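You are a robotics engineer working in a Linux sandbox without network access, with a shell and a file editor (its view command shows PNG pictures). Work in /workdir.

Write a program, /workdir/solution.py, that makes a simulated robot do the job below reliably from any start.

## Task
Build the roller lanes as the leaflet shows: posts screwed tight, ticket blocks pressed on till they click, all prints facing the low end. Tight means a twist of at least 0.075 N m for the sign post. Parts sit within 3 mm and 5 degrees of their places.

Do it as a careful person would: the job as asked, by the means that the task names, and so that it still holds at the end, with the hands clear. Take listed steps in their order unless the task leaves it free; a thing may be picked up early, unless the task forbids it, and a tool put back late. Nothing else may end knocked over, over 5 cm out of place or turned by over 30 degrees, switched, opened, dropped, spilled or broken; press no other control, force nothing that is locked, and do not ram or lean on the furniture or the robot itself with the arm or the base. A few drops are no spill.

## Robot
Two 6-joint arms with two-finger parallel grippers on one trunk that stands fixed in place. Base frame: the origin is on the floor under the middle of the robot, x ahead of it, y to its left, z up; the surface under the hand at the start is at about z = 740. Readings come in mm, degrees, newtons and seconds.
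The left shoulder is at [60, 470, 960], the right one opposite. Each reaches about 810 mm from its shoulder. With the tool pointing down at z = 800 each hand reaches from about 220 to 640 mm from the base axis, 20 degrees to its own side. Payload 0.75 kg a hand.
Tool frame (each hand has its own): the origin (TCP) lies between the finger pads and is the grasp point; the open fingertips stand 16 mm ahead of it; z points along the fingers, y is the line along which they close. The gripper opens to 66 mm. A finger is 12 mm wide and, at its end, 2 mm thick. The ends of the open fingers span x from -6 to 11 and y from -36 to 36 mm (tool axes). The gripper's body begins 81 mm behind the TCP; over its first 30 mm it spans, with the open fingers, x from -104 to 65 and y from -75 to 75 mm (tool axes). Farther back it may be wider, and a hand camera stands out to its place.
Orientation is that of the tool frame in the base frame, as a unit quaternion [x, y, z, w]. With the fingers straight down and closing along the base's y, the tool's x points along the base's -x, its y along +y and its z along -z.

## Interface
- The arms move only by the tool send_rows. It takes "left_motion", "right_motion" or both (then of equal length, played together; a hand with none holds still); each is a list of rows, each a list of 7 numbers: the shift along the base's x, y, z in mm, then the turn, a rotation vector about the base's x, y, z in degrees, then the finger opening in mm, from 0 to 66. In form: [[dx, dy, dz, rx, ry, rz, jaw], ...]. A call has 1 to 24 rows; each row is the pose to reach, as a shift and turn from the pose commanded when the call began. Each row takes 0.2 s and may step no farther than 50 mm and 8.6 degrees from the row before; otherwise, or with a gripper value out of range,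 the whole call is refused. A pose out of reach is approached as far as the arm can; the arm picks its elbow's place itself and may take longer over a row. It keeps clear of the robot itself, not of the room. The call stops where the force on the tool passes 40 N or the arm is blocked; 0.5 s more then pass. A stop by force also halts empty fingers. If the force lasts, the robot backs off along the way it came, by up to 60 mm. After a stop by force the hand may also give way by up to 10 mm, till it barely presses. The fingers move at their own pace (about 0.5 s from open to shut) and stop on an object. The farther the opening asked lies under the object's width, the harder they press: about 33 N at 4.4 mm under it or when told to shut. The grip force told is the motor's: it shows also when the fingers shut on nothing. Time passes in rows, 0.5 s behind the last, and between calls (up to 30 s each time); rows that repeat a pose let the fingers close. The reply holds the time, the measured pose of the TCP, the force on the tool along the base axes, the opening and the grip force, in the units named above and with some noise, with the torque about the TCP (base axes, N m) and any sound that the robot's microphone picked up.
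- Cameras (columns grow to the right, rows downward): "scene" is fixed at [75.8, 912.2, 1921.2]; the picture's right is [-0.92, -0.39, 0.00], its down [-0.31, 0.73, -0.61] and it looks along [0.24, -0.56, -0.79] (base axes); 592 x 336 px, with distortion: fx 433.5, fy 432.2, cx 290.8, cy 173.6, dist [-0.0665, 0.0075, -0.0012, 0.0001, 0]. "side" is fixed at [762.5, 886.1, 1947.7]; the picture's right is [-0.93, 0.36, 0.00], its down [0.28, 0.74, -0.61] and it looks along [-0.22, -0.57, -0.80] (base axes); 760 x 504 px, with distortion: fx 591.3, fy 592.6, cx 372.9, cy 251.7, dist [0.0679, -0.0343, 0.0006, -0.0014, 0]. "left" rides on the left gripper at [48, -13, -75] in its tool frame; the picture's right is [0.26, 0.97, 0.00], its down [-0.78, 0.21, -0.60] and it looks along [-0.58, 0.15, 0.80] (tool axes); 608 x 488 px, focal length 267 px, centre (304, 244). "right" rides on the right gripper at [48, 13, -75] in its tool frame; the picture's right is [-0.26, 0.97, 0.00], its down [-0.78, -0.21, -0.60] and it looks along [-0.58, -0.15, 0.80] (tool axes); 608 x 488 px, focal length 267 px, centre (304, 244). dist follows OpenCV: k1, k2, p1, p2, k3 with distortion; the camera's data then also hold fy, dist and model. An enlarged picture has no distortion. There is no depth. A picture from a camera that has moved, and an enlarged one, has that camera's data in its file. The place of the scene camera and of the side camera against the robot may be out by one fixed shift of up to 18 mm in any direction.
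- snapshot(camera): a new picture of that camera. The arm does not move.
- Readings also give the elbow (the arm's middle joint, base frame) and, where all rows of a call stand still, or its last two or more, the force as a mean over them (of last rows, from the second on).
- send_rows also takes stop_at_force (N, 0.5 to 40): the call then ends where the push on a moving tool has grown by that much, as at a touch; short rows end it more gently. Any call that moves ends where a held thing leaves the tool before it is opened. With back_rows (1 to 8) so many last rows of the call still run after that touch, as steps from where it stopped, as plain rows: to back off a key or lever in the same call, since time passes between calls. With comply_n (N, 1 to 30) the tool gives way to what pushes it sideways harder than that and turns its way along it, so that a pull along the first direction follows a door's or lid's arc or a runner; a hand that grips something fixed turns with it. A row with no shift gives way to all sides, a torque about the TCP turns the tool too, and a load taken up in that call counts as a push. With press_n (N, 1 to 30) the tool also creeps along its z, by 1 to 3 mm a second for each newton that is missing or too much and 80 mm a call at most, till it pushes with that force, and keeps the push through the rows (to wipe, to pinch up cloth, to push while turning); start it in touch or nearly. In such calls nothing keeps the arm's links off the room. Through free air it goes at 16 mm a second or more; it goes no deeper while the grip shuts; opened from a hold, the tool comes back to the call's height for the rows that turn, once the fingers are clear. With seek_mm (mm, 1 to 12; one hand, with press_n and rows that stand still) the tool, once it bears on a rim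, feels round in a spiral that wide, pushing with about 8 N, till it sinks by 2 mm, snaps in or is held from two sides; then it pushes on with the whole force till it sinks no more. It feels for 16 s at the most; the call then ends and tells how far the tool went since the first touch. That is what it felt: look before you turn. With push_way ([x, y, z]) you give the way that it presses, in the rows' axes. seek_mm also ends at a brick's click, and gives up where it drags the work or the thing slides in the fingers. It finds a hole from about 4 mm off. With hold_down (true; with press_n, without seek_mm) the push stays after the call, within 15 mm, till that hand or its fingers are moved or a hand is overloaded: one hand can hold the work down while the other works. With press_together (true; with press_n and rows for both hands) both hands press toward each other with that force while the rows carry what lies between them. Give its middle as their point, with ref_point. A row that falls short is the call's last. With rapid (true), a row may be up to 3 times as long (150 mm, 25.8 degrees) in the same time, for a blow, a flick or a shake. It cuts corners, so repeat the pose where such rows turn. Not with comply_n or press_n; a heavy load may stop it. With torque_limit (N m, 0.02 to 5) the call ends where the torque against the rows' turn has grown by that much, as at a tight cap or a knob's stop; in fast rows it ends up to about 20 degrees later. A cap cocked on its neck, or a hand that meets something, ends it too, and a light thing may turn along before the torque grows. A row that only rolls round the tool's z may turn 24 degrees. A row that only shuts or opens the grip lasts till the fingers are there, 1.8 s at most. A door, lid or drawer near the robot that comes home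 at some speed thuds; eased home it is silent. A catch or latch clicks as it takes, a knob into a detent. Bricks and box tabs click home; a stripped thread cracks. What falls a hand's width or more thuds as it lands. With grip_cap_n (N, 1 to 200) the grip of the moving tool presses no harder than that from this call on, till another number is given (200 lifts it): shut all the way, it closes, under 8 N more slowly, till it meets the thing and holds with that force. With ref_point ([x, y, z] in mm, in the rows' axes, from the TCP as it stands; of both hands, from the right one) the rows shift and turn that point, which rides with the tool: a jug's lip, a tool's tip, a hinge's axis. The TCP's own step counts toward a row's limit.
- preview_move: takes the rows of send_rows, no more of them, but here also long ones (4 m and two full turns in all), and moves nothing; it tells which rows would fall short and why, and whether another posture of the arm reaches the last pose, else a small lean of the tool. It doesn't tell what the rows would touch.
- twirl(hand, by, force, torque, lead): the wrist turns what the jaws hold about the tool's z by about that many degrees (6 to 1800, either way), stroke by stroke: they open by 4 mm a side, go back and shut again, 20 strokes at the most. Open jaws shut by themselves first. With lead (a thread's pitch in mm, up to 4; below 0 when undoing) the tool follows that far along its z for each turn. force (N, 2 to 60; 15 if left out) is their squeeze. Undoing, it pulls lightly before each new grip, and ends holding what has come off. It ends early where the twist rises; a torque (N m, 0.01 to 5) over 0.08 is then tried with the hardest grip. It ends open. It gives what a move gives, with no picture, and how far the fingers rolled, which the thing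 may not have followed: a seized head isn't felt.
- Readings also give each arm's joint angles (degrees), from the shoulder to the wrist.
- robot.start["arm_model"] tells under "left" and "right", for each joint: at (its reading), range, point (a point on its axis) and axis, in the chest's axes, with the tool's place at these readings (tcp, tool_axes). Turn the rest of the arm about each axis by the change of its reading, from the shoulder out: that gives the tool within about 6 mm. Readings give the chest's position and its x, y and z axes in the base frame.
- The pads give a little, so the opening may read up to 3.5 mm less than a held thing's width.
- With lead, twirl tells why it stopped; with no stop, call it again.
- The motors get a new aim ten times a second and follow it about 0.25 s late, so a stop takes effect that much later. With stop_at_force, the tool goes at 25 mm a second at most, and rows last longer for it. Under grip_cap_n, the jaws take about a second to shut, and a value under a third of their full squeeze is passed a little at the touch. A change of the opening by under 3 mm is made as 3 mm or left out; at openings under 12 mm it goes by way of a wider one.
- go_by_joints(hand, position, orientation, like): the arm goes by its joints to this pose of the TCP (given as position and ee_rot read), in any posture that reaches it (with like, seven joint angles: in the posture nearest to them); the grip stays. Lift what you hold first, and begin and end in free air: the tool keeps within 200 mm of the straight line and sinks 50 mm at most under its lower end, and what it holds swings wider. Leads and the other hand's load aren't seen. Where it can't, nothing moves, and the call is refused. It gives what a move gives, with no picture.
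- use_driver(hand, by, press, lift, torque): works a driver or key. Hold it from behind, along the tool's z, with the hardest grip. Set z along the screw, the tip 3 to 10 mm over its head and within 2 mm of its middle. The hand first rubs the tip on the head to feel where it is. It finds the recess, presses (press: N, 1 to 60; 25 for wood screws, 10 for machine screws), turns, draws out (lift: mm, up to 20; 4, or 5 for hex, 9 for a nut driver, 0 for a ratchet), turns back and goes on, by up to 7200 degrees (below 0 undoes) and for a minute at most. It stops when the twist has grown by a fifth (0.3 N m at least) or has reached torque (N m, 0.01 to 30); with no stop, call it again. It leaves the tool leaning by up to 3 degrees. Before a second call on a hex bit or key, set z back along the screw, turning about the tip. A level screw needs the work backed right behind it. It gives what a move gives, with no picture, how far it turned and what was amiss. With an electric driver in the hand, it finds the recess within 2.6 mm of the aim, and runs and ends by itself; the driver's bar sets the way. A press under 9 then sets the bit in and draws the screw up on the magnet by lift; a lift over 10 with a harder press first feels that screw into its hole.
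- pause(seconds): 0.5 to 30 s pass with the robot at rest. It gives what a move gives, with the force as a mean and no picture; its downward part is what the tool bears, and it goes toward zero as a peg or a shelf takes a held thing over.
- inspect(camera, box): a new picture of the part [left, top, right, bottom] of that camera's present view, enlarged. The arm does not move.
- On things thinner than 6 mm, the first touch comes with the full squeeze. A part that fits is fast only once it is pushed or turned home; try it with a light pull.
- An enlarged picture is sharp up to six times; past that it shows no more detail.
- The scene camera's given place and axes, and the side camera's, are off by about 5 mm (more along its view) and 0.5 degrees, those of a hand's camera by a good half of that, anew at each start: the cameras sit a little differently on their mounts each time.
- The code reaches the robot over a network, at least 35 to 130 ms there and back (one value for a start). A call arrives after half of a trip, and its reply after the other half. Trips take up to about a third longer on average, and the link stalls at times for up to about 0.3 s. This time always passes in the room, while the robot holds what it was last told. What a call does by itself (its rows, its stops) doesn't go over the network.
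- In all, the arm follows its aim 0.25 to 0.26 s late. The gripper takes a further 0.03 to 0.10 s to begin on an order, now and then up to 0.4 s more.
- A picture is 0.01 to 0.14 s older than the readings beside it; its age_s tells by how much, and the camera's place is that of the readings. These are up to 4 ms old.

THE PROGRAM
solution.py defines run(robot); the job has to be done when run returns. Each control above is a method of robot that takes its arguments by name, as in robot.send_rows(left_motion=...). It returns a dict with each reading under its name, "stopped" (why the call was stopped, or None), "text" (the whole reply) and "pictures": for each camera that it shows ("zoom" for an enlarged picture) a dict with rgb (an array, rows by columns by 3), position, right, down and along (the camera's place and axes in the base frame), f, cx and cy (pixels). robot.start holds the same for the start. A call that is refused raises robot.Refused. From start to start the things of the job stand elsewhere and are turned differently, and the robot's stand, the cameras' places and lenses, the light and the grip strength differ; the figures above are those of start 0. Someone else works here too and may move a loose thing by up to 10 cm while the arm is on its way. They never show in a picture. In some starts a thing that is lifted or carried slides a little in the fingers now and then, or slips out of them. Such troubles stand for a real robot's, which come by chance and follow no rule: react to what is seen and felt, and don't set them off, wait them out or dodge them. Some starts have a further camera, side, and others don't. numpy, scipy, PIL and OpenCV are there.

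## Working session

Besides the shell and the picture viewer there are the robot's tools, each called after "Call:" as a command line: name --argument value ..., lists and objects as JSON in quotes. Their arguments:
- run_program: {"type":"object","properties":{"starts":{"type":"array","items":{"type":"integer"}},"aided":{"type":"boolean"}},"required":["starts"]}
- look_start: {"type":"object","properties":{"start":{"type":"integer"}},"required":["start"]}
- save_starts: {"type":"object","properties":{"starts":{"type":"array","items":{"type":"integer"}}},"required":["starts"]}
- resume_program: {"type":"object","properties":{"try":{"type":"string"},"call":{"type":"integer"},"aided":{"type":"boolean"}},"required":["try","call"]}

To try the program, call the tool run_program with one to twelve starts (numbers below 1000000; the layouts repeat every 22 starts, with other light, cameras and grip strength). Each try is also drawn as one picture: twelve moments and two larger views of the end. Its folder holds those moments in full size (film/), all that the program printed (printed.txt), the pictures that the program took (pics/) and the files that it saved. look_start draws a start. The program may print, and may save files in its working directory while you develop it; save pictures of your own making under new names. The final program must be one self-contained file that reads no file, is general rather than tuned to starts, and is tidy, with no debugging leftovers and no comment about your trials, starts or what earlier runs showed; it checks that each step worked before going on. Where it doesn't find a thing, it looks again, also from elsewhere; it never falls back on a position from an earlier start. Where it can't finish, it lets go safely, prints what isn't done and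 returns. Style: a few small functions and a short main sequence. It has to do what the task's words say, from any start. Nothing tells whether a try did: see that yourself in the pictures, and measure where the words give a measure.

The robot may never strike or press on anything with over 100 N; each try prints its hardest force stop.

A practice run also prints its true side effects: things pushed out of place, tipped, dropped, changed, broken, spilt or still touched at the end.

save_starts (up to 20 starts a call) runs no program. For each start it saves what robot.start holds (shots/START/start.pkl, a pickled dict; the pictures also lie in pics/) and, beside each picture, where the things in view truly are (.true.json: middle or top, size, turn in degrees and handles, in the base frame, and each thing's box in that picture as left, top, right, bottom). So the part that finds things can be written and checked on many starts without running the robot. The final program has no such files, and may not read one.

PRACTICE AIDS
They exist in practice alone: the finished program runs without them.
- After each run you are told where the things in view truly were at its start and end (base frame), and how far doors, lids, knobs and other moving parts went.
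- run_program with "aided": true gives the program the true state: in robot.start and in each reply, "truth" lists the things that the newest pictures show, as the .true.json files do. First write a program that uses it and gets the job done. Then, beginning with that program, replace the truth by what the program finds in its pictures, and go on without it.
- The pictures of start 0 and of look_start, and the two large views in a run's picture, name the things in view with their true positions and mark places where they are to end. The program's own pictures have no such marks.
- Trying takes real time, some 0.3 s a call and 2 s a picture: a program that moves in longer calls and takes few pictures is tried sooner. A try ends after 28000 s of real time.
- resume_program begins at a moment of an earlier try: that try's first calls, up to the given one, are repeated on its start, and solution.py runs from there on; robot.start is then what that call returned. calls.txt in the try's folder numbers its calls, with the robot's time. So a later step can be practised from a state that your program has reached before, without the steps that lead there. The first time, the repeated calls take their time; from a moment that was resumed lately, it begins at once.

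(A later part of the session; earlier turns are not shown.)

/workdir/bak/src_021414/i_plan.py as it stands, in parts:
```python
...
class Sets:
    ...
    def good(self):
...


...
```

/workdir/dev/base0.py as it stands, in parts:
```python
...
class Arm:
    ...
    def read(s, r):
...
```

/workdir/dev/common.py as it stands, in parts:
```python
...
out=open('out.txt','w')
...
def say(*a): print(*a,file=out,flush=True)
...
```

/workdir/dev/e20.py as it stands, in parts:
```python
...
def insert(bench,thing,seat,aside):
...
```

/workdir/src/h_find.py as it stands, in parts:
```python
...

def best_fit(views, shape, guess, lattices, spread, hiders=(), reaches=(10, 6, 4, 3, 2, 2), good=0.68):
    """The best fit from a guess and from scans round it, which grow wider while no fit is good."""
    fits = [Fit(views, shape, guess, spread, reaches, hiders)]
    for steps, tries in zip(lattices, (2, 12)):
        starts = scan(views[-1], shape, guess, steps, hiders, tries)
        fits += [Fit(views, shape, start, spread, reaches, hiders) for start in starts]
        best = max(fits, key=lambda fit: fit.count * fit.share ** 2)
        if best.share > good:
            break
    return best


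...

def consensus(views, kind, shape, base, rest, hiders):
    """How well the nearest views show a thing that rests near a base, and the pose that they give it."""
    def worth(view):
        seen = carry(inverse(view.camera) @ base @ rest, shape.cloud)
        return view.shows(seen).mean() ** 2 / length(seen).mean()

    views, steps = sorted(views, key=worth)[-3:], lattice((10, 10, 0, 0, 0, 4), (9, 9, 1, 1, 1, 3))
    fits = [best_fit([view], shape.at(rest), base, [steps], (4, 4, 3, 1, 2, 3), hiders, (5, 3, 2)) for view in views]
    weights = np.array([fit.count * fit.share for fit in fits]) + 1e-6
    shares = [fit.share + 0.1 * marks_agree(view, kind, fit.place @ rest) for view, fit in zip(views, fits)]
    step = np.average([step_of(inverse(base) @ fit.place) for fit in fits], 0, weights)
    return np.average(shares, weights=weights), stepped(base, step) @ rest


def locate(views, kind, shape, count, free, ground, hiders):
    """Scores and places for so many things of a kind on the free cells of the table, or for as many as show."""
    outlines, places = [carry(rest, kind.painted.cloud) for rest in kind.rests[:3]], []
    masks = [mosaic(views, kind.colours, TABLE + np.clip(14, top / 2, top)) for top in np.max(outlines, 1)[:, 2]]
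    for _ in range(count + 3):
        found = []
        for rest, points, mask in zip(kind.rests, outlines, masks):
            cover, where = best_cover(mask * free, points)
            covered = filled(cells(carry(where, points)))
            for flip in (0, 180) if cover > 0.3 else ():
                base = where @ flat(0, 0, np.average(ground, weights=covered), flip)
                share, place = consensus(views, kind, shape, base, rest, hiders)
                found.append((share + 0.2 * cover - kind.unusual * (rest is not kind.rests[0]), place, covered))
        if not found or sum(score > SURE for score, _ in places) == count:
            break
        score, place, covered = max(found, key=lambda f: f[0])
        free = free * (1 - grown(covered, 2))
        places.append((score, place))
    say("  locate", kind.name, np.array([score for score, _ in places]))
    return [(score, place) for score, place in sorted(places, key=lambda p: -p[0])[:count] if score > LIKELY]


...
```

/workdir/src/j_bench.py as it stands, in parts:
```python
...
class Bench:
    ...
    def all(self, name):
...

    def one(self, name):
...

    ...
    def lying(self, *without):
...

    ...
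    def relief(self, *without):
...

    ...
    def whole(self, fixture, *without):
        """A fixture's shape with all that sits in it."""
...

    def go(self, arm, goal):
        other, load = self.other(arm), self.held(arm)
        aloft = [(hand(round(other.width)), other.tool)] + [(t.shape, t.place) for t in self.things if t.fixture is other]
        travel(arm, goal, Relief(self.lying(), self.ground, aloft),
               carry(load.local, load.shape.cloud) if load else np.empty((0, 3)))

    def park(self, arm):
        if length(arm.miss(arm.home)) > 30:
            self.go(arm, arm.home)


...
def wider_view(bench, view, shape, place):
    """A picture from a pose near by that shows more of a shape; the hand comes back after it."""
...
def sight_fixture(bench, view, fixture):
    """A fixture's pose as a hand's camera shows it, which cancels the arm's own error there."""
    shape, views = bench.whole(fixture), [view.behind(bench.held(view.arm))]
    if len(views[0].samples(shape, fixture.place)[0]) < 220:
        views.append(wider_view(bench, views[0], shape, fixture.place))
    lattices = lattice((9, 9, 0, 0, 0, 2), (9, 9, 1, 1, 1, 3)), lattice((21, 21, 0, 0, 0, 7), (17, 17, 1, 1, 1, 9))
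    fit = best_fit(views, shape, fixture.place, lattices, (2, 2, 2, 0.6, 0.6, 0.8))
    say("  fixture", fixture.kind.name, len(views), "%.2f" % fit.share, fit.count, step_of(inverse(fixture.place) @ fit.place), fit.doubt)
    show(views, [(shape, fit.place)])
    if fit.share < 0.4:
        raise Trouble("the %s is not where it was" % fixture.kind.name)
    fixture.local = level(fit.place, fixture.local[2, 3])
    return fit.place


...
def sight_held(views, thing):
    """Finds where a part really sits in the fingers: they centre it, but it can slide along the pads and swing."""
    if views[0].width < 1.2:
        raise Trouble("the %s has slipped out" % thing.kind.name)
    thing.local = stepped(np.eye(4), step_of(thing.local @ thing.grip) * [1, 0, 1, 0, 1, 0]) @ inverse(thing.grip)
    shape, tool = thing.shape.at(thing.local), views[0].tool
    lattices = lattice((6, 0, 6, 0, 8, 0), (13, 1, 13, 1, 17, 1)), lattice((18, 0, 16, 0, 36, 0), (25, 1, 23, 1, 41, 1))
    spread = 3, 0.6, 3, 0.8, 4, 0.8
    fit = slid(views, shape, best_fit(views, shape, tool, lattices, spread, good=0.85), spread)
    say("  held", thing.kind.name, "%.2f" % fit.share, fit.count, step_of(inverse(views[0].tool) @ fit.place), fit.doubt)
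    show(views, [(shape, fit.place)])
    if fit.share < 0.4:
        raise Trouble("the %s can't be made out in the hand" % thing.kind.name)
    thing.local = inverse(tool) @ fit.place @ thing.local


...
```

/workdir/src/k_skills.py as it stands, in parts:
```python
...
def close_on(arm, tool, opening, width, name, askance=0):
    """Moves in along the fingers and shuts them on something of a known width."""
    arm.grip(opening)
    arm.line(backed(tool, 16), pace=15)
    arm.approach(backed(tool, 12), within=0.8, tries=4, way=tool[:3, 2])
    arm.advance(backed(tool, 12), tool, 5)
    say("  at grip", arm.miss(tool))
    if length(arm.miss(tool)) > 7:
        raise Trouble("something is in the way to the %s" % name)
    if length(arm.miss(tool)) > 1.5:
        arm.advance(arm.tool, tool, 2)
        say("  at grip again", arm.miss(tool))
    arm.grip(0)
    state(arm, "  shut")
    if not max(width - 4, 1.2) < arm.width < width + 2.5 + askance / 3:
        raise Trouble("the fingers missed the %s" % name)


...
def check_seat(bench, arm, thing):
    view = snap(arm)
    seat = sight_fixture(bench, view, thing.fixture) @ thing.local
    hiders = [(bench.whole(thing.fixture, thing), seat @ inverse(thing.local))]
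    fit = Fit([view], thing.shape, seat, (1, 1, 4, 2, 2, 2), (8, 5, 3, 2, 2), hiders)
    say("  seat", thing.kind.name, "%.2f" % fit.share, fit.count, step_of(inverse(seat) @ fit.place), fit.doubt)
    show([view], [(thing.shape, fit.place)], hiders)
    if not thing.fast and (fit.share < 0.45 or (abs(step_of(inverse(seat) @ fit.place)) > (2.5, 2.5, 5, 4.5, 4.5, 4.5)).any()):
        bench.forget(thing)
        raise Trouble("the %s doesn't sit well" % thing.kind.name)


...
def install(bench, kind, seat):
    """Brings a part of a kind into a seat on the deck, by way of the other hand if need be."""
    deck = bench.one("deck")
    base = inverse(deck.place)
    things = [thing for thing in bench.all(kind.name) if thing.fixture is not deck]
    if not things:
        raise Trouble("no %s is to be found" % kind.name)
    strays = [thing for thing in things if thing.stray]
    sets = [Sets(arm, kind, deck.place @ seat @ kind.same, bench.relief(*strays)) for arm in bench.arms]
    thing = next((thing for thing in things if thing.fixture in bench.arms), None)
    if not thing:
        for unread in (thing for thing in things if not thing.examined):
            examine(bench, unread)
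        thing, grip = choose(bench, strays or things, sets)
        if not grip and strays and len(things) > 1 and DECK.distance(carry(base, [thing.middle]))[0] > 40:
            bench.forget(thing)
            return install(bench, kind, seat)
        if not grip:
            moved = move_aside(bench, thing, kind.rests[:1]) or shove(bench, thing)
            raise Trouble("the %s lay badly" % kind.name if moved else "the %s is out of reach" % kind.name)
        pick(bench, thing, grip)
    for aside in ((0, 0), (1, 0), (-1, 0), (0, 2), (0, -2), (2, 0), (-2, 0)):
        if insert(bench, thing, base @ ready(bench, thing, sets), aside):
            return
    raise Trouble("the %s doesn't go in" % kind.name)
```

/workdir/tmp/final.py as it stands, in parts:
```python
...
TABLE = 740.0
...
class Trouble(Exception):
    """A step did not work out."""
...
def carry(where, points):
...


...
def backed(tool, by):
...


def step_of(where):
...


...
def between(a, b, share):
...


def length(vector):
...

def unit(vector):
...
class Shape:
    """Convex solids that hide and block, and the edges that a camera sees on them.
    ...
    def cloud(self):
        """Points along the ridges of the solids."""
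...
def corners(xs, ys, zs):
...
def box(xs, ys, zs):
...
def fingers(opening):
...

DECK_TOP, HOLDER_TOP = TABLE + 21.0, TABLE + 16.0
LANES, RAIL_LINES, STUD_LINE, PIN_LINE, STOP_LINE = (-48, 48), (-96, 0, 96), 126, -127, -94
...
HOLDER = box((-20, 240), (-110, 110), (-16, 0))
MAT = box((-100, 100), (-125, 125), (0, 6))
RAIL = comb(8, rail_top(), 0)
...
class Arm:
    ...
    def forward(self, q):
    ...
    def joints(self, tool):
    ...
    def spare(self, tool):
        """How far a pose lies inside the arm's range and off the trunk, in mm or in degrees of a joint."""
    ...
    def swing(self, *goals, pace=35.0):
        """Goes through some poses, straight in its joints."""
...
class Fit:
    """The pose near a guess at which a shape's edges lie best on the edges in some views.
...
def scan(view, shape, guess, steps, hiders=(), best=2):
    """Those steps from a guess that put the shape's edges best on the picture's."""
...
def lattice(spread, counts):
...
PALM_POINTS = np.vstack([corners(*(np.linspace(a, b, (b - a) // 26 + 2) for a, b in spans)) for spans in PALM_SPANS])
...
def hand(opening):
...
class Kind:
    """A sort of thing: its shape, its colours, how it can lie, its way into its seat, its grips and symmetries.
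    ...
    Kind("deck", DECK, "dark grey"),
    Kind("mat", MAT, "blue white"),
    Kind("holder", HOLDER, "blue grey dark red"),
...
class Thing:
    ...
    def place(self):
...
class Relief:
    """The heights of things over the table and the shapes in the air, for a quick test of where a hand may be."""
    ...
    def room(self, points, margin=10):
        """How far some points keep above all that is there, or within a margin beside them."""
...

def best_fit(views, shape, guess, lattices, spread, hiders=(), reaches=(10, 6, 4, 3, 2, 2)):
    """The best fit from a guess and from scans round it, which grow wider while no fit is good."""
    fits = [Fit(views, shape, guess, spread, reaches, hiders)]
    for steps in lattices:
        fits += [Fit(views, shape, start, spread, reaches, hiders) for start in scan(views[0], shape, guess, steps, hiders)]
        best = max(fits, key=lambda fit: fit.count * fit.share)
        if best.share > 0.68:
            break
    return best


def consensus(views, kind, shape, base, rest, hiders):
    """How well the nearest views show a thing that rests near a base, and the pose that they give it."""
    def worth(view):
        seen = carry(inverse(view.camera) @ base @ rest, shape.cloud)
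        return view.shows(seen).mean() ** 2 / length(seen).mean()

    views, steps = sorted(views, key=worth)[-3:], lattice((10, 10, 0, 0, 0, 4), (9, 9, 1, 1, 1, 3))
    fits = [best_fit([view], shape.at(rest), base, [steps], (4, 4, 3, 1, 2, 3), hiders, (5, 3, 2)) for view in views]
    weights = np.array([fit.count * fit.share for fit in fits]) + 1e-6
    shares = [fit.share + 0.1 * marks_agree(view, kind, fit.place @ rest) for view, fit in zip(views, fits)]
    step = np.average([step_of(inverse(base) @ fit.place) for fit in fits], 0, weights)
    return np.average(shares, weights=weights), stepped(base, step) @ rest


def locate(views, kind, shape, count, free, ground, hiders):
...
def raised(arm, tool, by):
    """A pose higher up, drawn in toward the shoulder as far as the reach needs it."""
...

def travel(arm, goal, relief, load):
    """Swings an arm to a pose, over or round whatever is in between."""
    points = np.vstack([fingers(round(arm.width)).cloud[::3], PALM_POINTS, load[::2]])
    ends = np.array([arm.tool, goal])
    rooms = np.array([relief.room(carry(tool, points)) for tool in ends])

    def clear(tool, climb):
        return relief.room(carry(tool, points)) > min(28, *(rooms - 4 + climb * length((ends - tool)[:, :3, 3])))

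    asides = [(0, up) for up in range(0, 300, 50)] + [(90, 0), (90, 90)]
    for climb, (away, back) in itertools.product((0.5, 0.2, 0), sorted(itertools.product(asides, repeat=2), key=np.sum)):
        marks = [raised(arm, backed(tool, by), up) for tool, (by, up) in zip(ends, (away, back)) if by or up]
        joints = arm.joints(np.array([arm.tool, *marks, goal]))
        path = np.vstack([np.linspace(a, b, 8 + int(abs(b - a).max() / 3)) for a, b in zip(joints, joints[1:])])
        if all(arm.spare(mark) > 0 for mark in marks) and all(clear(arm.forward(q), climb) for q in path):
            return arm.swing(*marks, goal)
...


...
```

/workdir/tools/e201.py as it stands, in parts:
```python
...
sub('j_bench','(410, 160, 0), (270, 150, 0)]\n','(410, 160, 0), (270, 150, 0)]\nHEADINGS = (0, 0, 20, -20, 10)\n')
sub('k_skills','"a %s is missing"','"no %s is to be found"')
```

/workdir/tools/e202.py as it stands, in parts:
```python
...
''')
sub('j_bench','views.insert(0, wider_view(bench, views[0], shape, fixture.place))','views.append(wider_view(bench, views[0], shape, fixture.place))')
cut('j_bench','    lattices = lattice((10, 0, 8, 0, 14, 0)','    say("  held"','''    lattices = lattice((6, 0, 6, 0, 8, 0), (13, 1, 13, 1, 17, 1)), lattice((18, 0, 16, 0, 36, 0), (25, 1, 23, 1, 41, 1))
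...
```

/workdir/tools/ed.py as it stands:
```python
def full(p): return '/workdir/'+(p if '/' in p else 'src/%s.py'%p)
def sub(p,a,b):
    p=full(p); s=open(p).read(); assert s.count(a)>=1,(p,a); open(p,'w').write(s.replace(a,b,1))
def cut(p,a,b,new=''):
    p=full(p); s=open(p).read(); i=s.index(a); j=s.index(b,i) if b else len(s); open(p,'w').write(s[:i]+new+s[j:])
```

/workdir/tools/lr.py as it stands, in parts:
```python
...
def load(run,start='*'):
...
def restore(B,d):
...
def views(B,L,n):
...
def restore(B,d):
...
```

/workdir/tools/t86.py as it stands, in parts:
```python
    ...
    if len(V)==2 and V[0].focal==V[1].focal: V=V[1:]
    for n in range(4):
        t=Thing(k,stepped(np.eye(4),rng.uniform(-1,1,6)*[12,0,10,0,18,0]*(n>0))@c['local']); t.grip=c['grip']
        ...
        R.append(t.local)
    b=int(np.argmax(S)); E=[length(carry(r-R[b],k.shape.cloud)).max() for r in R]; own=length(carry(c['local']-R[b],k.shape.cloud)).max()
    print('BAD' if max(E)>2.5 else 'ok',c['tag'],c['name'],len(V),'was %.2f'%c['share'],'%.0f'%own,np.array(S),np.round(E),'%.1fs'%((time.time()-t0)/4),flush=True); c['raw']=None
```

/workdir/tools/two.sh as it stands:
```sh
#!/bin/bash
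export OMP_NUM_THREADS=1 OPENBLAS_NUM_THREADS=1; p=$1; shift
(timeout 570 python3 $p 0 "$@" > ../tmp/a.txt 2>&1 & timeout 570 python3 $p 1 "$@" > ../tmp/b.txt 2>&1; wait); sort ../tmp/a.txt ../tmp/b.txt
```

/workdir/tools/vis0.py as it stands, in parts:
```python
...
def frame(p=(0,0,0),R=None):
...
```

```bash
cd /workdir/tools && cat > e203.py <<'EOF'
from ed import *
cut('h_find','def best_fit(','def consensus(','''def best_fit(views, shape, guess, lattices, spread, hiders=(), reaches=(10, 6, 4, 3, 2, 2)):
    """The best fit from a guess and from scans round it, which grow wider while no fit is good."""
    fits = [Fit(views, shape, guess, spread, reaches, hiders)]
    for steps in lattices:
        fits += [Fit(views, shape, start, spread, reaches, hiders) for start in scan(views[0], shape, guess, steps, hiders)]
        best = max(fits, key=lambda fit: fit.count * fit.share)
        if best.share > 0.68:
            break
    return best


def challenge(views, shape, fit, steps, spread, hiders=()):
    """A fit, or a clearly better one that lies some steps off or is slid along the shape's length."""
    ways = unit(shape.edges[:, 1] - shape.edges[:, 0])
    along = ways[abs(ways @ np.linalg.eigh(np.cov(shape.cloud.T))[1][:, 2]).argmax()]
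    for moves, tries in ((steps, 12), (np.outer(np.arange(-45, 45, 0.5), np.r_[along, 0, 0, 0]), 3)):
        starts = scan(views[-1], shape, fit.place, moves, hiders, tries) if fit.share < 0.86 else []
        rivals = [Fit(views, shape, start, spread, (8, 5, 3, 2, 2), hiders) for start in starts]
        better = [rival for rival in rivals if rival.share > max(fit.share + 0.08, 0.6) and rival.count > fit.count]
        fit = max(better, key=lambda rival: rival.count * rival.share, default=fit)
        if better: say("  challenged %.2f" % fit.share)
    return fit


''')
sub('j_bench','views.append(wider_view(bench, views[0], shape, fixture.place))','views.insert(0, wider_view(bench, views[0], shape, fixture.place))')
cut('j_bench','    lattices = lattice((6, 0, 6, 0, 8, 0)','    say("  held"','''    spread = 3, 0.6, 3, 0.8, 4, 0.8
    fit = best_fit(views, shape, tool, [lattice((10, 0, 8, 0, 14, 0), (17, 1, 9, 1, 23, 1))], spread)
    fit = challenge(views, shape, fit, lattice((18, 0, 16, 0, 42, 0), (25, 1, 23, 1, 43, 1)), spread)
''')
EOF
python3 e203.py; sed -i 's/for n in range(4):/for n in range(2):/; s/b=int(np.argmax(S));/b=0;/; s/if max(E)>2.5 else/if own>2.5 else "meh" if max(E)>2.5 else/; s|/4),flush|/2),flush|' t86.py;  ./two.sh t86.py stop,header,roller,post,rail,block > ../tmp/c.txt; grep -c ^ok ../tmp/c.txt;  grep -c ^meh ../tmp/c.txt; grep "^BAD" ../tmp/c.txt | cut -c1-120; grep -h "^  part" ../runs/03[67]_start*/out.txt | sed -E 's/^  part ([a-z ]+) ([0-9.]+) .*/\2 \1/' | sort | awk '$1<0.66' | tr '\n' ';'
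```

```text
12
0
BAD 36:44:28 post 2 was 0.68 3 [0.69 0.69] [0. 4.] 1.3s
BAD 36:45:80 yellow block 1 was 0.98 3 [0.99 0.99] [0. 0.] 0.1s
0.09 orange block;0.09 roller;0.14 roller;0.22 stop;0.40 roller;0.57 yellow block;0.58 roller;0.58 yellow block;0.60 post;0.61 roller;0.61 roller;0.63 header;0.63 stop;0.63 yellow block;0.64 yellow block;0.65 header;
```

```bash
cd /workdir/tools && tail -5 ../tmp/a.txt
```

```text
               ~~~^^^^^^^^^^^^^^^^^^^^^^^^^^^^^^^^^
  File "/workdir/tools/t86.py", line 5, in <lambda>
    off.say=lambda *a:S.append(float(a[2]))
                                     ~^^^
IndexError: tuple index out of range
```

```bash
cd /workdir/tools && sed -i 's/off.say=lambda \*a:S.append(float(a\[2\]))/off.say=lambda *a:len(a)>2 and S.append(float(a[2]))/' t86.py;  ./two.sh t86.py stop,header,roller,post,rail,block > ../tmp/c.txt; grep -c ^ok ../tmp/c.txt;  grep -c ^meh ../tmp/c.txt; grep "^BAD" ../tmp/c.txt | cut -c5-120
```

```text
80
20
36:44:28 post 2 was 0.68 3 [0.69 0.69] [0. 4.] 1.3s
36:45:100 stop 2 was 0.82 3 [0.8  0.78] [0. 8.] 1.6s
36:45:120 stop 2 was 0.85 4 [0.85 0.78] [0. 7.] 1.8s
36:45:80 yellow block 1 was 0.98 3 [0.99 0.99] [0. 0.] 0.1s
36:46:104 yellow block 2 was 0.99 3 [0.98 1.  ] [0. 2.] 0.9s
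36:46:28 post 2 was 0.91 3 [0.91 0.9 ] [0. 1.] 0.9s
36:49:44 header 1 was 0.95 5 [0.96 0.96] [0. 3.] 0.1s
36:49:46 header 1 was 0.86 3 [0.89 0.89] [0. 1.] 0.2s
36:50:2 header 1 was 0.76 5 [0.75 0.7 ] [ 0. 17.] 1.7s
36:54:4 roller 1 was 0.81 3 [0.81 0.79] [0. 0.] 1.8s
36:54:76 roller 2 was 0.83 4 [0.83 0.84] [0. 0.] 1.9s
36:54:80 roller 2 was 0.83 5 [0.77 0.83] [0. 2.] 1.7s
36:56:88 roller 2 was 0.80 3 [0.8  0.82] [0. 0.] 1.6s
37:57:48 roller 2 was 0.77 3 [0.79 0.79] [0. 0.] 1.6s
37:58:68 roller 2 was 0.84 3 [0.84 0.83] [0. 0.] 1.7s
37:60:123 stop 2 was 0.70 18 [0.85 0.34] [ 0. 32.] 1.9s
37:60:126 stop 2 was 0.68 28 [0.82 0.78] [0. 4.] 1.9s
37:60:129 stop 2 was 0.48 31 [0.81 0.62] [ 0. 24.] 1.7s
37:60:132 stop 2 was 0.67 32 [0.83 0.83] [0. 2.] 2.1s
37:60:135 stop 2 was 0.62 32 [0.76 0.74] [ 0. 18.] 1.7s
37:60:138 stop 2 was 0.62 28 [0.82 0.79] [0. 1.] 1.4s
37:60:141 stop 2 was 0.68 3 [0.64 0.66] [ 0. 39.] 2.0s
37:60:146 stop 2 was 0.53 27 [0.82 0.8 ] [0. 8.] 1.4s
37:60:149 stop 2 was 0.59 25 [0.82 0.81] [0. 2.] 1.4s
37:60:152 stop 2 was 0.87 3 [0.89 0.88] [0. 0.] 0.2s
37:60:166 stop 2 was 0.69 17 [0.76 0.72] [ 0. 11.] 1.7s
37:60:168 stop 1 was 0.77 6 [0.82 0.81] [0. 2.] 1.4s
37:60:172 stop 2 was 0.62 12 [0.83 0.6 ] [ 0. 30.] 1.6s
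37:60:174 stop 1 was 0.62 3 [0.64 0.58] [ 0. 14.] 1.3s
37:60:178 stop 1 was 0.81 5 [0.96 0.97] [0. 1.] 1.3s
37:60:182 stop 2 was 0.57 13 [0.84 0.84] [0. 0.] 1.8s
37:60:185 stop 2 was 0.68 13 [0.83 0.83] [0. 3.] 2.1s
37:60:220 header 1 was 0.73 7 [0.76 0.77] [0. 1.] 1.5s
37:60:223 header 1 was 0.88 3 [0.84 0.87] [0. 5.] 1.2s
37:62:152 header 2 was 0.94 16 [0.84 0.93] [0. 7.] 0.9s
37:62:36 rail 2 was 0.81 3 [0.81 0.45] [ 0. 24.] 1.8s
37:63:100 orange block 2 was 0.91 3 [0.91 0.91] [0. 0.] 0.2s
37:63:120 header 2 was 0.82 4 [0.93 0.79] [0. 5.] 0.8s
37:63:4 orange block 1 was 0.89 4 [0.88 0.88] [0. 1.] 0.1s
37:71:116 yellow block 2 was 0.70 5 [0.76 0.76] [0. 0.] 1.7s
37:71:68 roller 2 was 0.95 4 [0.96 0.95] [0. 0.] 0.2s
37:71:72 roller 1 was 0.87 4 [0.85 0.84] [0. 0.] 1.5s
37:78:40 post 2 was 0.77 3 [0.76 0.77] [0. 0.] 1.1s
```

```bash
cd /workdir/tools && cat > e204.py <<'EOF'
from ed import *
sub('j_bench','''    if fit.share < 0.4:
        raise Trouble("the %s is not where it was" % thing.kind.name)''','''    if fit.share < 0.5:
        raise Trouble("the %s is not where it was" % thing.kind.name)''')
sub('c_parts','MAT = box((-100, 100), (-125, 125), (0, 6))','RIBS = Shape([corners((-92, 92), (-95, 95), (0, 8.9))])\nTRAY = box((-100, 100), (-125, 125), (0, 6)) + RIBS')
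sub('c_parts','DECK_TOP, HOLDER_TOP = TABLE + 21.0, TABLE + 16.0','DECK_TOP, HOLDER_TOP, TRAY_TOP = TABLE + 21.0, TABLE + 16.0, TABLE + 6.0')
sub('g_world','Kind("mat", MAT,','Kind("mat", TRAY,')
sub('h_find','np.average(ground, weights=covered)','np.average(ground.clip(0, TRAY_TOP), weights=covered)')
sub('k_skills','''    if not max(width - 4, 1.2) < arm.width < width + 2.5 + askance / 3:''','''    if not max(width - 4, 1.2) < arm.width < width + (2.5 + askance / 3) * (name != "roller"):''')
sub('k_skills','((0, 0), (1, 0), (-1, 0), (0, 2), (0, -2), (2, 0), (-2, 0))','((0, 0), (0, 0), (1.5, 0), (-1.5, 0), (0, 2), (0, -2), (3, 0), (-3, 0))')
EOF
python3 e204.py; cat t70.py; sed -n '134,140p' ../runs/037_start84/out.txt | cut -c1-250; ls ../runs/037_start84/tr*; sed -n '1456,1462p' <(cat ../bak/src_r37/*.py)
```

```text
"""re-plan the travel of a call: run start call"""
from lr import *
import off
run,s,call=int(sys.argv[1]),sys.argv[2],int(sys.argv[3])
d,B,L=load(run,s)
cks=sorted(int(f[-8:-4]) for f in glob.glob(d+'/ck*.pkl')); restore(B,d+'/ck%04d.pkl'%max(c for c in cks if c<call))
T=[e for e in L if e['kind']=='take']
i=[k for k,e in enumerate(T) if e['call']==call][0]; e=T[i]; A=B.arms[e['side']=='right']
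p=[x for x in T[:i] if x['side']==e['side']][-1]
A.read=p['read']; A.width=p['r'][A.side+'_width']
goal=A.forward(e['read']+A.offsets); print('from',step_of(A.tool),'to',step_of(goal),'force',e['r'][A.side+'_force'], 'dt',e['r']['clock']-p['r']['clock'])
print('q',A.read,e['read'])
deck=B.one('deck'); shape=B.whole(deck)
load_=carry(pose((2.5,0,9.5),(0,0,0)),ROLLER.cloud) if len(sys.argv)>4 else np.empty((0,3))
def swing(*goals):
    print('marks',[step_of(g)[:3] for g in goals])
    J=A.joints(np.array([A.tool,*goals]))
    for a,b in zip(J,J[1:]):
        for q in np.linspace(a,b,20):
            t=A.forward(q); P=np.vstack([fingers(round(A.width)).cloud,PALM_POINTS,load_])
            print(t[:3,3].round(),'%.0f'%shape.distance(carry(inverse(deck.place)@t,P)).min(),'%.0f'%R.room(carry(t,P)))
A.swing=swing; R=B.relief()
travel(A,goal,R,load_)
  stroke 672 [ 0.57 -0.12 -0.49] [-0.2   1.45  0.36] F [1.1 1.3 2.6] M [0.23, 0.04, -0.03] w 13.7 31.0  
  stroke 840 [-0.03 -0.27 -0.3 ] [0.1  0.8  1.93] F [ 3.2  5.  -0.8] M [0.16, 0.05, 0.04] w 13.7 31.3  
  stroke 1008 [0.74 0.27 1.22] [0.18 0.95 2.16] F [-0.7  1.4 -7.6] M [0.21, -0.03, 0.04] w 13.7 30.9  
  stroke 1176 [-0.14 -1.04 -0.49] [-0.11  1.64  0.64] F [5.8 8.8 0.1] M [-0.16, 0.16, 0.15] w 13.7 31.1  
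  stroke 1344 [0.29 0.94 1.5 ] [-0.51  2.28  1.3 ] F [ 1.4  3.1 -0.5] M [0.16, -0.07, 0.16] w 13.7 30.8  
TROUBLE no free way for the right hand [('build', 2084), ('screw', 1888), ('check_seat', 1652), ('sight_fixture', 1466), ('wider_view', 1456), ('go', 1304), ('travel', 1235)]
    [s023]
../runs/037_start84/tr0357.pkl
../runs/037_start84/tr0544.pkl
    bench.go(arm, max((tool for tool in tools if arm.spare(tool) > 3), key=worth, default=here))
    view = snap(arm).behind(bench.held(arm))
    bench.go(arm, here)
    return view


def sight_fixture(bench, view, fixture):
```

```bash
cd /workdir/tools && cat > t87.py <<'EOF'
from lr import *
import off
d,B,L=load(37,84); restore(B,d+'/tr0357.pkl'); A=B.arms[1]; v=views(B,L,23)[0]; deck=B.one('deck')
def tr(arm,goal,relief,load):
    P=np.vstack([fingers(round(arm.width)).cloud[::3],PALM_POINTS]); print(step_of(arm.tool),step_of(goal),arm.joints(arm.tool),arm.joints(goal),arm.spare(arm.tool),[relief.room(carry(t,P)) for t in(arm.tool,goal)])
    print(np.round([relief.room(carry(arm.forward(q),P)) for q in np.linspace(arm.joints(arm.tool),arm.joints(goal),12)]),[arm.spare(raised(arm,t,u)) for t in(arm.tool,goal) for u in(50,100)])
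off.travel=tr; print(v.arm.side); wider_view(B,v,B.whole(deck),deck.place)
EOF
python3 t87.py
```

```text
right
[285.77 -53.76 909.92  99.22 150.18  -1.05] [285.77  26.24 964.92  99.22 150.18  -1.05] [ 61.5   27.12  80.39   0.06  73.15 128.39] [ 65.5   43.16  41.77   0.1   95.73 132.41] 44.30899046097652 [np.float64(31.698889370817483), np.float64(67.69888937081748)]
[ 32.  18.  24.  42.  79. 118. 125. 128. 119. 109.  82.  68.] [np.float64(42.06217032735434), np.float64(32.99842805263957), np.float64(2.834187929339123), np.float64(2.5217123135829524)]Traceback (most recent call last):
  File "/workdir/tools/t87.py", line 7, in <module>
    off.travel=tr; print(v.arm.side); wider_view(B,v,B.whole(deck),deck.place)
                                      ~~~~~~~~~~^^^^^^^^^^^^^^^^^^^^^^^^^^^^^^
  File "/workdir/src/j_bench.py", line 222, in wider_view
    view = snap(arm).behind(bench.held(arm))
           ~~~~^^^^^
  File "/workdir/src/j_bench.py", line 78, in snap
    reply = arm.robot.inspect(camera=arm.side, box=list(part)) if part else arm.robot.snapshot(camera=arm.side)
                                                                            ^^^^^^^^^^^^^^^^^^
AttributeError: 'FakeRobot' object has no attribute 'snapshot'
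```

```bash
cd /workdir/tools && cat > e205.py <<'EOF'
from ed import *
cut('i_plan','def travel(',None,'''def travel(arm, goal, relief, points):
    """Swings an arm to a pose so that some points of the tool pass over or round whatever is in between."""
    ends = np.array([arm.tool, goal])
    rooms = np.array([relief.room(carry(tool, points)) for tool in ends])

    def clear(tool, climb, most):
        return relief.room(carry(tool, points)) > min(most, *(rooms - 4 + climb * length((ends - tool)[:, :3, 3])))

    asides = [(0, up) for up in range(0, 300, 50)] + [(90, 0), (90, 90)]
    detours = sorted(itertools.product(asides, repeat=2), key=np.sum)
    for care, detour in itertools.product(((0.5, 28), (0.2, 28), (0, 28), (0, 8)), detours):
        marks = [raised(arm, backed(tool, by), up) for tool, (by, up) in zip(ends, detour) if by or up]
        joints = arm.joints(np.array([arm.tool, *marks, goal]))
        path = np.vstack([np.linspace(a, b, 8 + int(abs(b - a).max() / 3)) for a, b in zip(joints, joints[1:])])
        if all(arm.spare(mark) > 0 for mark in marks) and all(clear(arm.forward(q), *care) for q in path):
            if care[0] < 0.5: say("  low way", care)
            return arm.swing(*marks, goal)
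    raise Trouble("no free way for the %s hand" % arm.side)
''')
cut('j_bench','    def go(self, arm, goal):','    def park(','''    def bulk(self, arm):
        """Points on a hand and on what it holds, in the tool frame."""
        loads = [carry(thing.local, thing.shape.cloud[::2]) for thing in self.things if thing.fixture is arm]
        return np.vstack([fingers(round(arm.width)).cloud[::3], PALM_POINTS, *loads])

    def go(self, arm, goal):
        other = self.other(arm)
        aloft = [(thing.shape, thing.place) for thing in self.things if thing.fixture is other]
        aloft.append((hand(round(other.width)), other.tool))
        travel(arm, goal, Relief(self.lying(), self.ground, aloft), self.bulk(arm))

''')
sub('j_bench','''    bench.go(arm, max((tool for tool in tools if arm.spare(tool) > 3), key=worth, default=here))''','''    relief, bulk = bench.relief(), bench.bulk(arm)
    tools = [tool for tool in tools if arm.spare(tool) > 3 and relief.room(carry(tool, bulk)) > 25]
    bench.go(arm, max(tools, key=worth, default=here))''')
sub('k_skills','''    fit = Fit([view], thing.shape, seat, (1, 1, 4, 2, 2, 2), (8, 5, 3, 2, 2), hiders)
''','''    spread, steps = (1, 1, 4, 2, 2, 2), lattice((6, 6, 14, 0, 12, 6), (5, 7, 15, 1, 9, 3))
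    fit = challenge([view], thing.shape, Fit([view], thing.shape, seat, spread, (8, 5, 3, 2, 2), hiders), steps, spread, hiders)
''')
EOF
python3 e205.py; cat > t88.py <<'EOF'
"""replays the seat checks"""
from lr import *
import off,re
S=[]; off.say=lambda *a:S.append(a); n_ok=0
for d in sorted(glob.glob('/workdir/runs/03[67]_start*'))[int(sys.argv[1])::2]:
    run,s=int(d.split('/')[-1][:3]),d.split('start')[-1]; d,B,L=load(run,s); txt=open(d+'/out.txt').read()
    for m in re.finditer(r'  seat ([a-z ]+) (\S+) \d+ \[(.*?)\].*\n    \[s(\d+)\]\n.*\n== call (\d+)',txt):
        if float(m[2])>0.86: continue
        n=int(m[4]); restore(B,d+'/ck%04d.pkl'%int(m[5])); v=views(B,L,n-1)[0]; P=[next(e for e in L if e['kind']=='show' and e['n']==k)['places'][0] for k in(n-1,n)]
        t=min(B.all(m[1]),key=lambda t:length(t.place[:3,3]-P[1][:3,3])); off.snap=lambda a:v; off.sight_fixture=lambda *a:P[0]; S.clear()
        try: check_seat(B,v.arm,t); r='ok'
        except Trouble: r='TROUBLE'
        n_ok+=1
        if len(S)>1 or float(m[2])<.58: print(run,s,n,m[1],m[2],r,S[-1][2],S[-1][4].round(1),flush=True)
print(n_ok)
EOF
./two.sh t88.py
```

```text
36 44 126 stop 0.77 TROUBLE 0.86 [ 6.  -0.9  2.  -0.6 -5.5 -0.6]
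36 44 65 roller 0.84 ok 0.93 [ 0.8 -0.8  1.3 -0.  -0.9  0.3]
36 45 65 roller 0.71 TROUBLE 0.82 [ 0.6  0.1  2.3  0.6 -5.6  1. ]
36 46 117 orange block 0.77 ok 0.95 [ 0.4  0.9  1.4 -0.5  0.7  2.3]
36 46 123 stop 0.79 TROUBLE 0.91 [ 0.2 -0.3 -1.2 -0.4 -6.5 -0.5]
36 46 40 post 0.69 TROUBLE 0.89 [-0.2  0.4  3.6  0.1 -0.3 -6.1]
36 49 16 post 0.61 TROUBLE 0.84 [-0.1  0.   4.8 -0.1 -0.   6. ]
36 50 16 post 0.67 TROUBLE 0.85 [-5.   3.1  2.9  1.6  3.  -6.2]
36 52 20 post 0.66 TROUBLE 0.91 [-0.7  0.1  2.4 -0.4 -0.5  5.7]
36 54 69 roller 0.86 ok 0.94 [-1.6  0.1  1.1 -0.1 -0.3  0.2]
36 54 74 roller 0.79 ok 0.94 [ 1.2  0.1 -0.5  0.7  2.2 -0.5]
36 56 36 post 0.56 ok 0.83 [0.4 0.2 3.  0.5 0.2 0.1]
37 57 5 post 0.60 TROUBLE 0.86 [-0.6 -0.1  3.4 -0.3 -0.8  6. ]
37 58 16 post 0.71 TROUBLE 0.96 [ 0.7 -0.2  3.3 -0.   0.4 -6. ]
37 60 34 post 0.77 TROUBLE 0.93 [-0.4  0.1  3.5  0.1  0.2  6.1]
37 60 92 roller 0.81 ok 0.90 [-2.3 -0.6  3.9 -0.4  2.1  0.3]
37 62 112 orange block 0.74 TROUBLE 0.85 [  5.1   0.1   3.5   1.  -11.6   0.8]
37 63 68 roller 0.81 ok 0.90 [ 1.8  1.3 -0.2 -0.9  0.7  0.3]
37 71 119 yellow block 0.70 TROUBLE 1.00 [-1.9  2.   2.5  2.8  8.4  2.6]
37 71 13 post 0.51 TROUBLE 0.83 [-0.2 -0.2  6.   0.1  0.5  0. ]
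37 71 84 roller 0.59 TROUBLE 0.90 [-4.7 -0.9 -5.7  0.2 13.9  0.2]
37 71 97 roller 0.76 ok 0.84 [-1.4  0.2 -2.7  0.1  3.8 -0.8]
37 78 100 roller 0.84 ok 0.93 [ 0.9 -0.7  0.4  0.5  1.7 -0.1]
37 78 105 roller 0.82 ok 0.90 [ 0.5  0.2  2.4 -0.6  0.7 -0.3]
37 78 110 roller 0.83 TROUBLE 0.92 [-2.  -0.4  4.3 -0.2  4.8 -0.4]
37 78 140 stop 0.81 TROUBLE 0.91 [-5.8  0.9  1.   0.7  0.1  0.1]
37 84 119 stop 0.78 TROUBLE 0.87 [-0.3 -1.3  3.3 -1.   9.   0.8]
37 84 54 roller 0.76 ok 0.86 [-0.4 -0.9  3.5 -0.3 -3.2  0.1]
37 84 64 roller 0.80 ok 0.91 [-0.7 -0.3  0.4 -0.7  2.3  0.1]
37 84 98 yellow block 0.74 TROUBLE 0.93 [-4.3  2.5  3.8  3.  10.4 -0.5]
68
80
```

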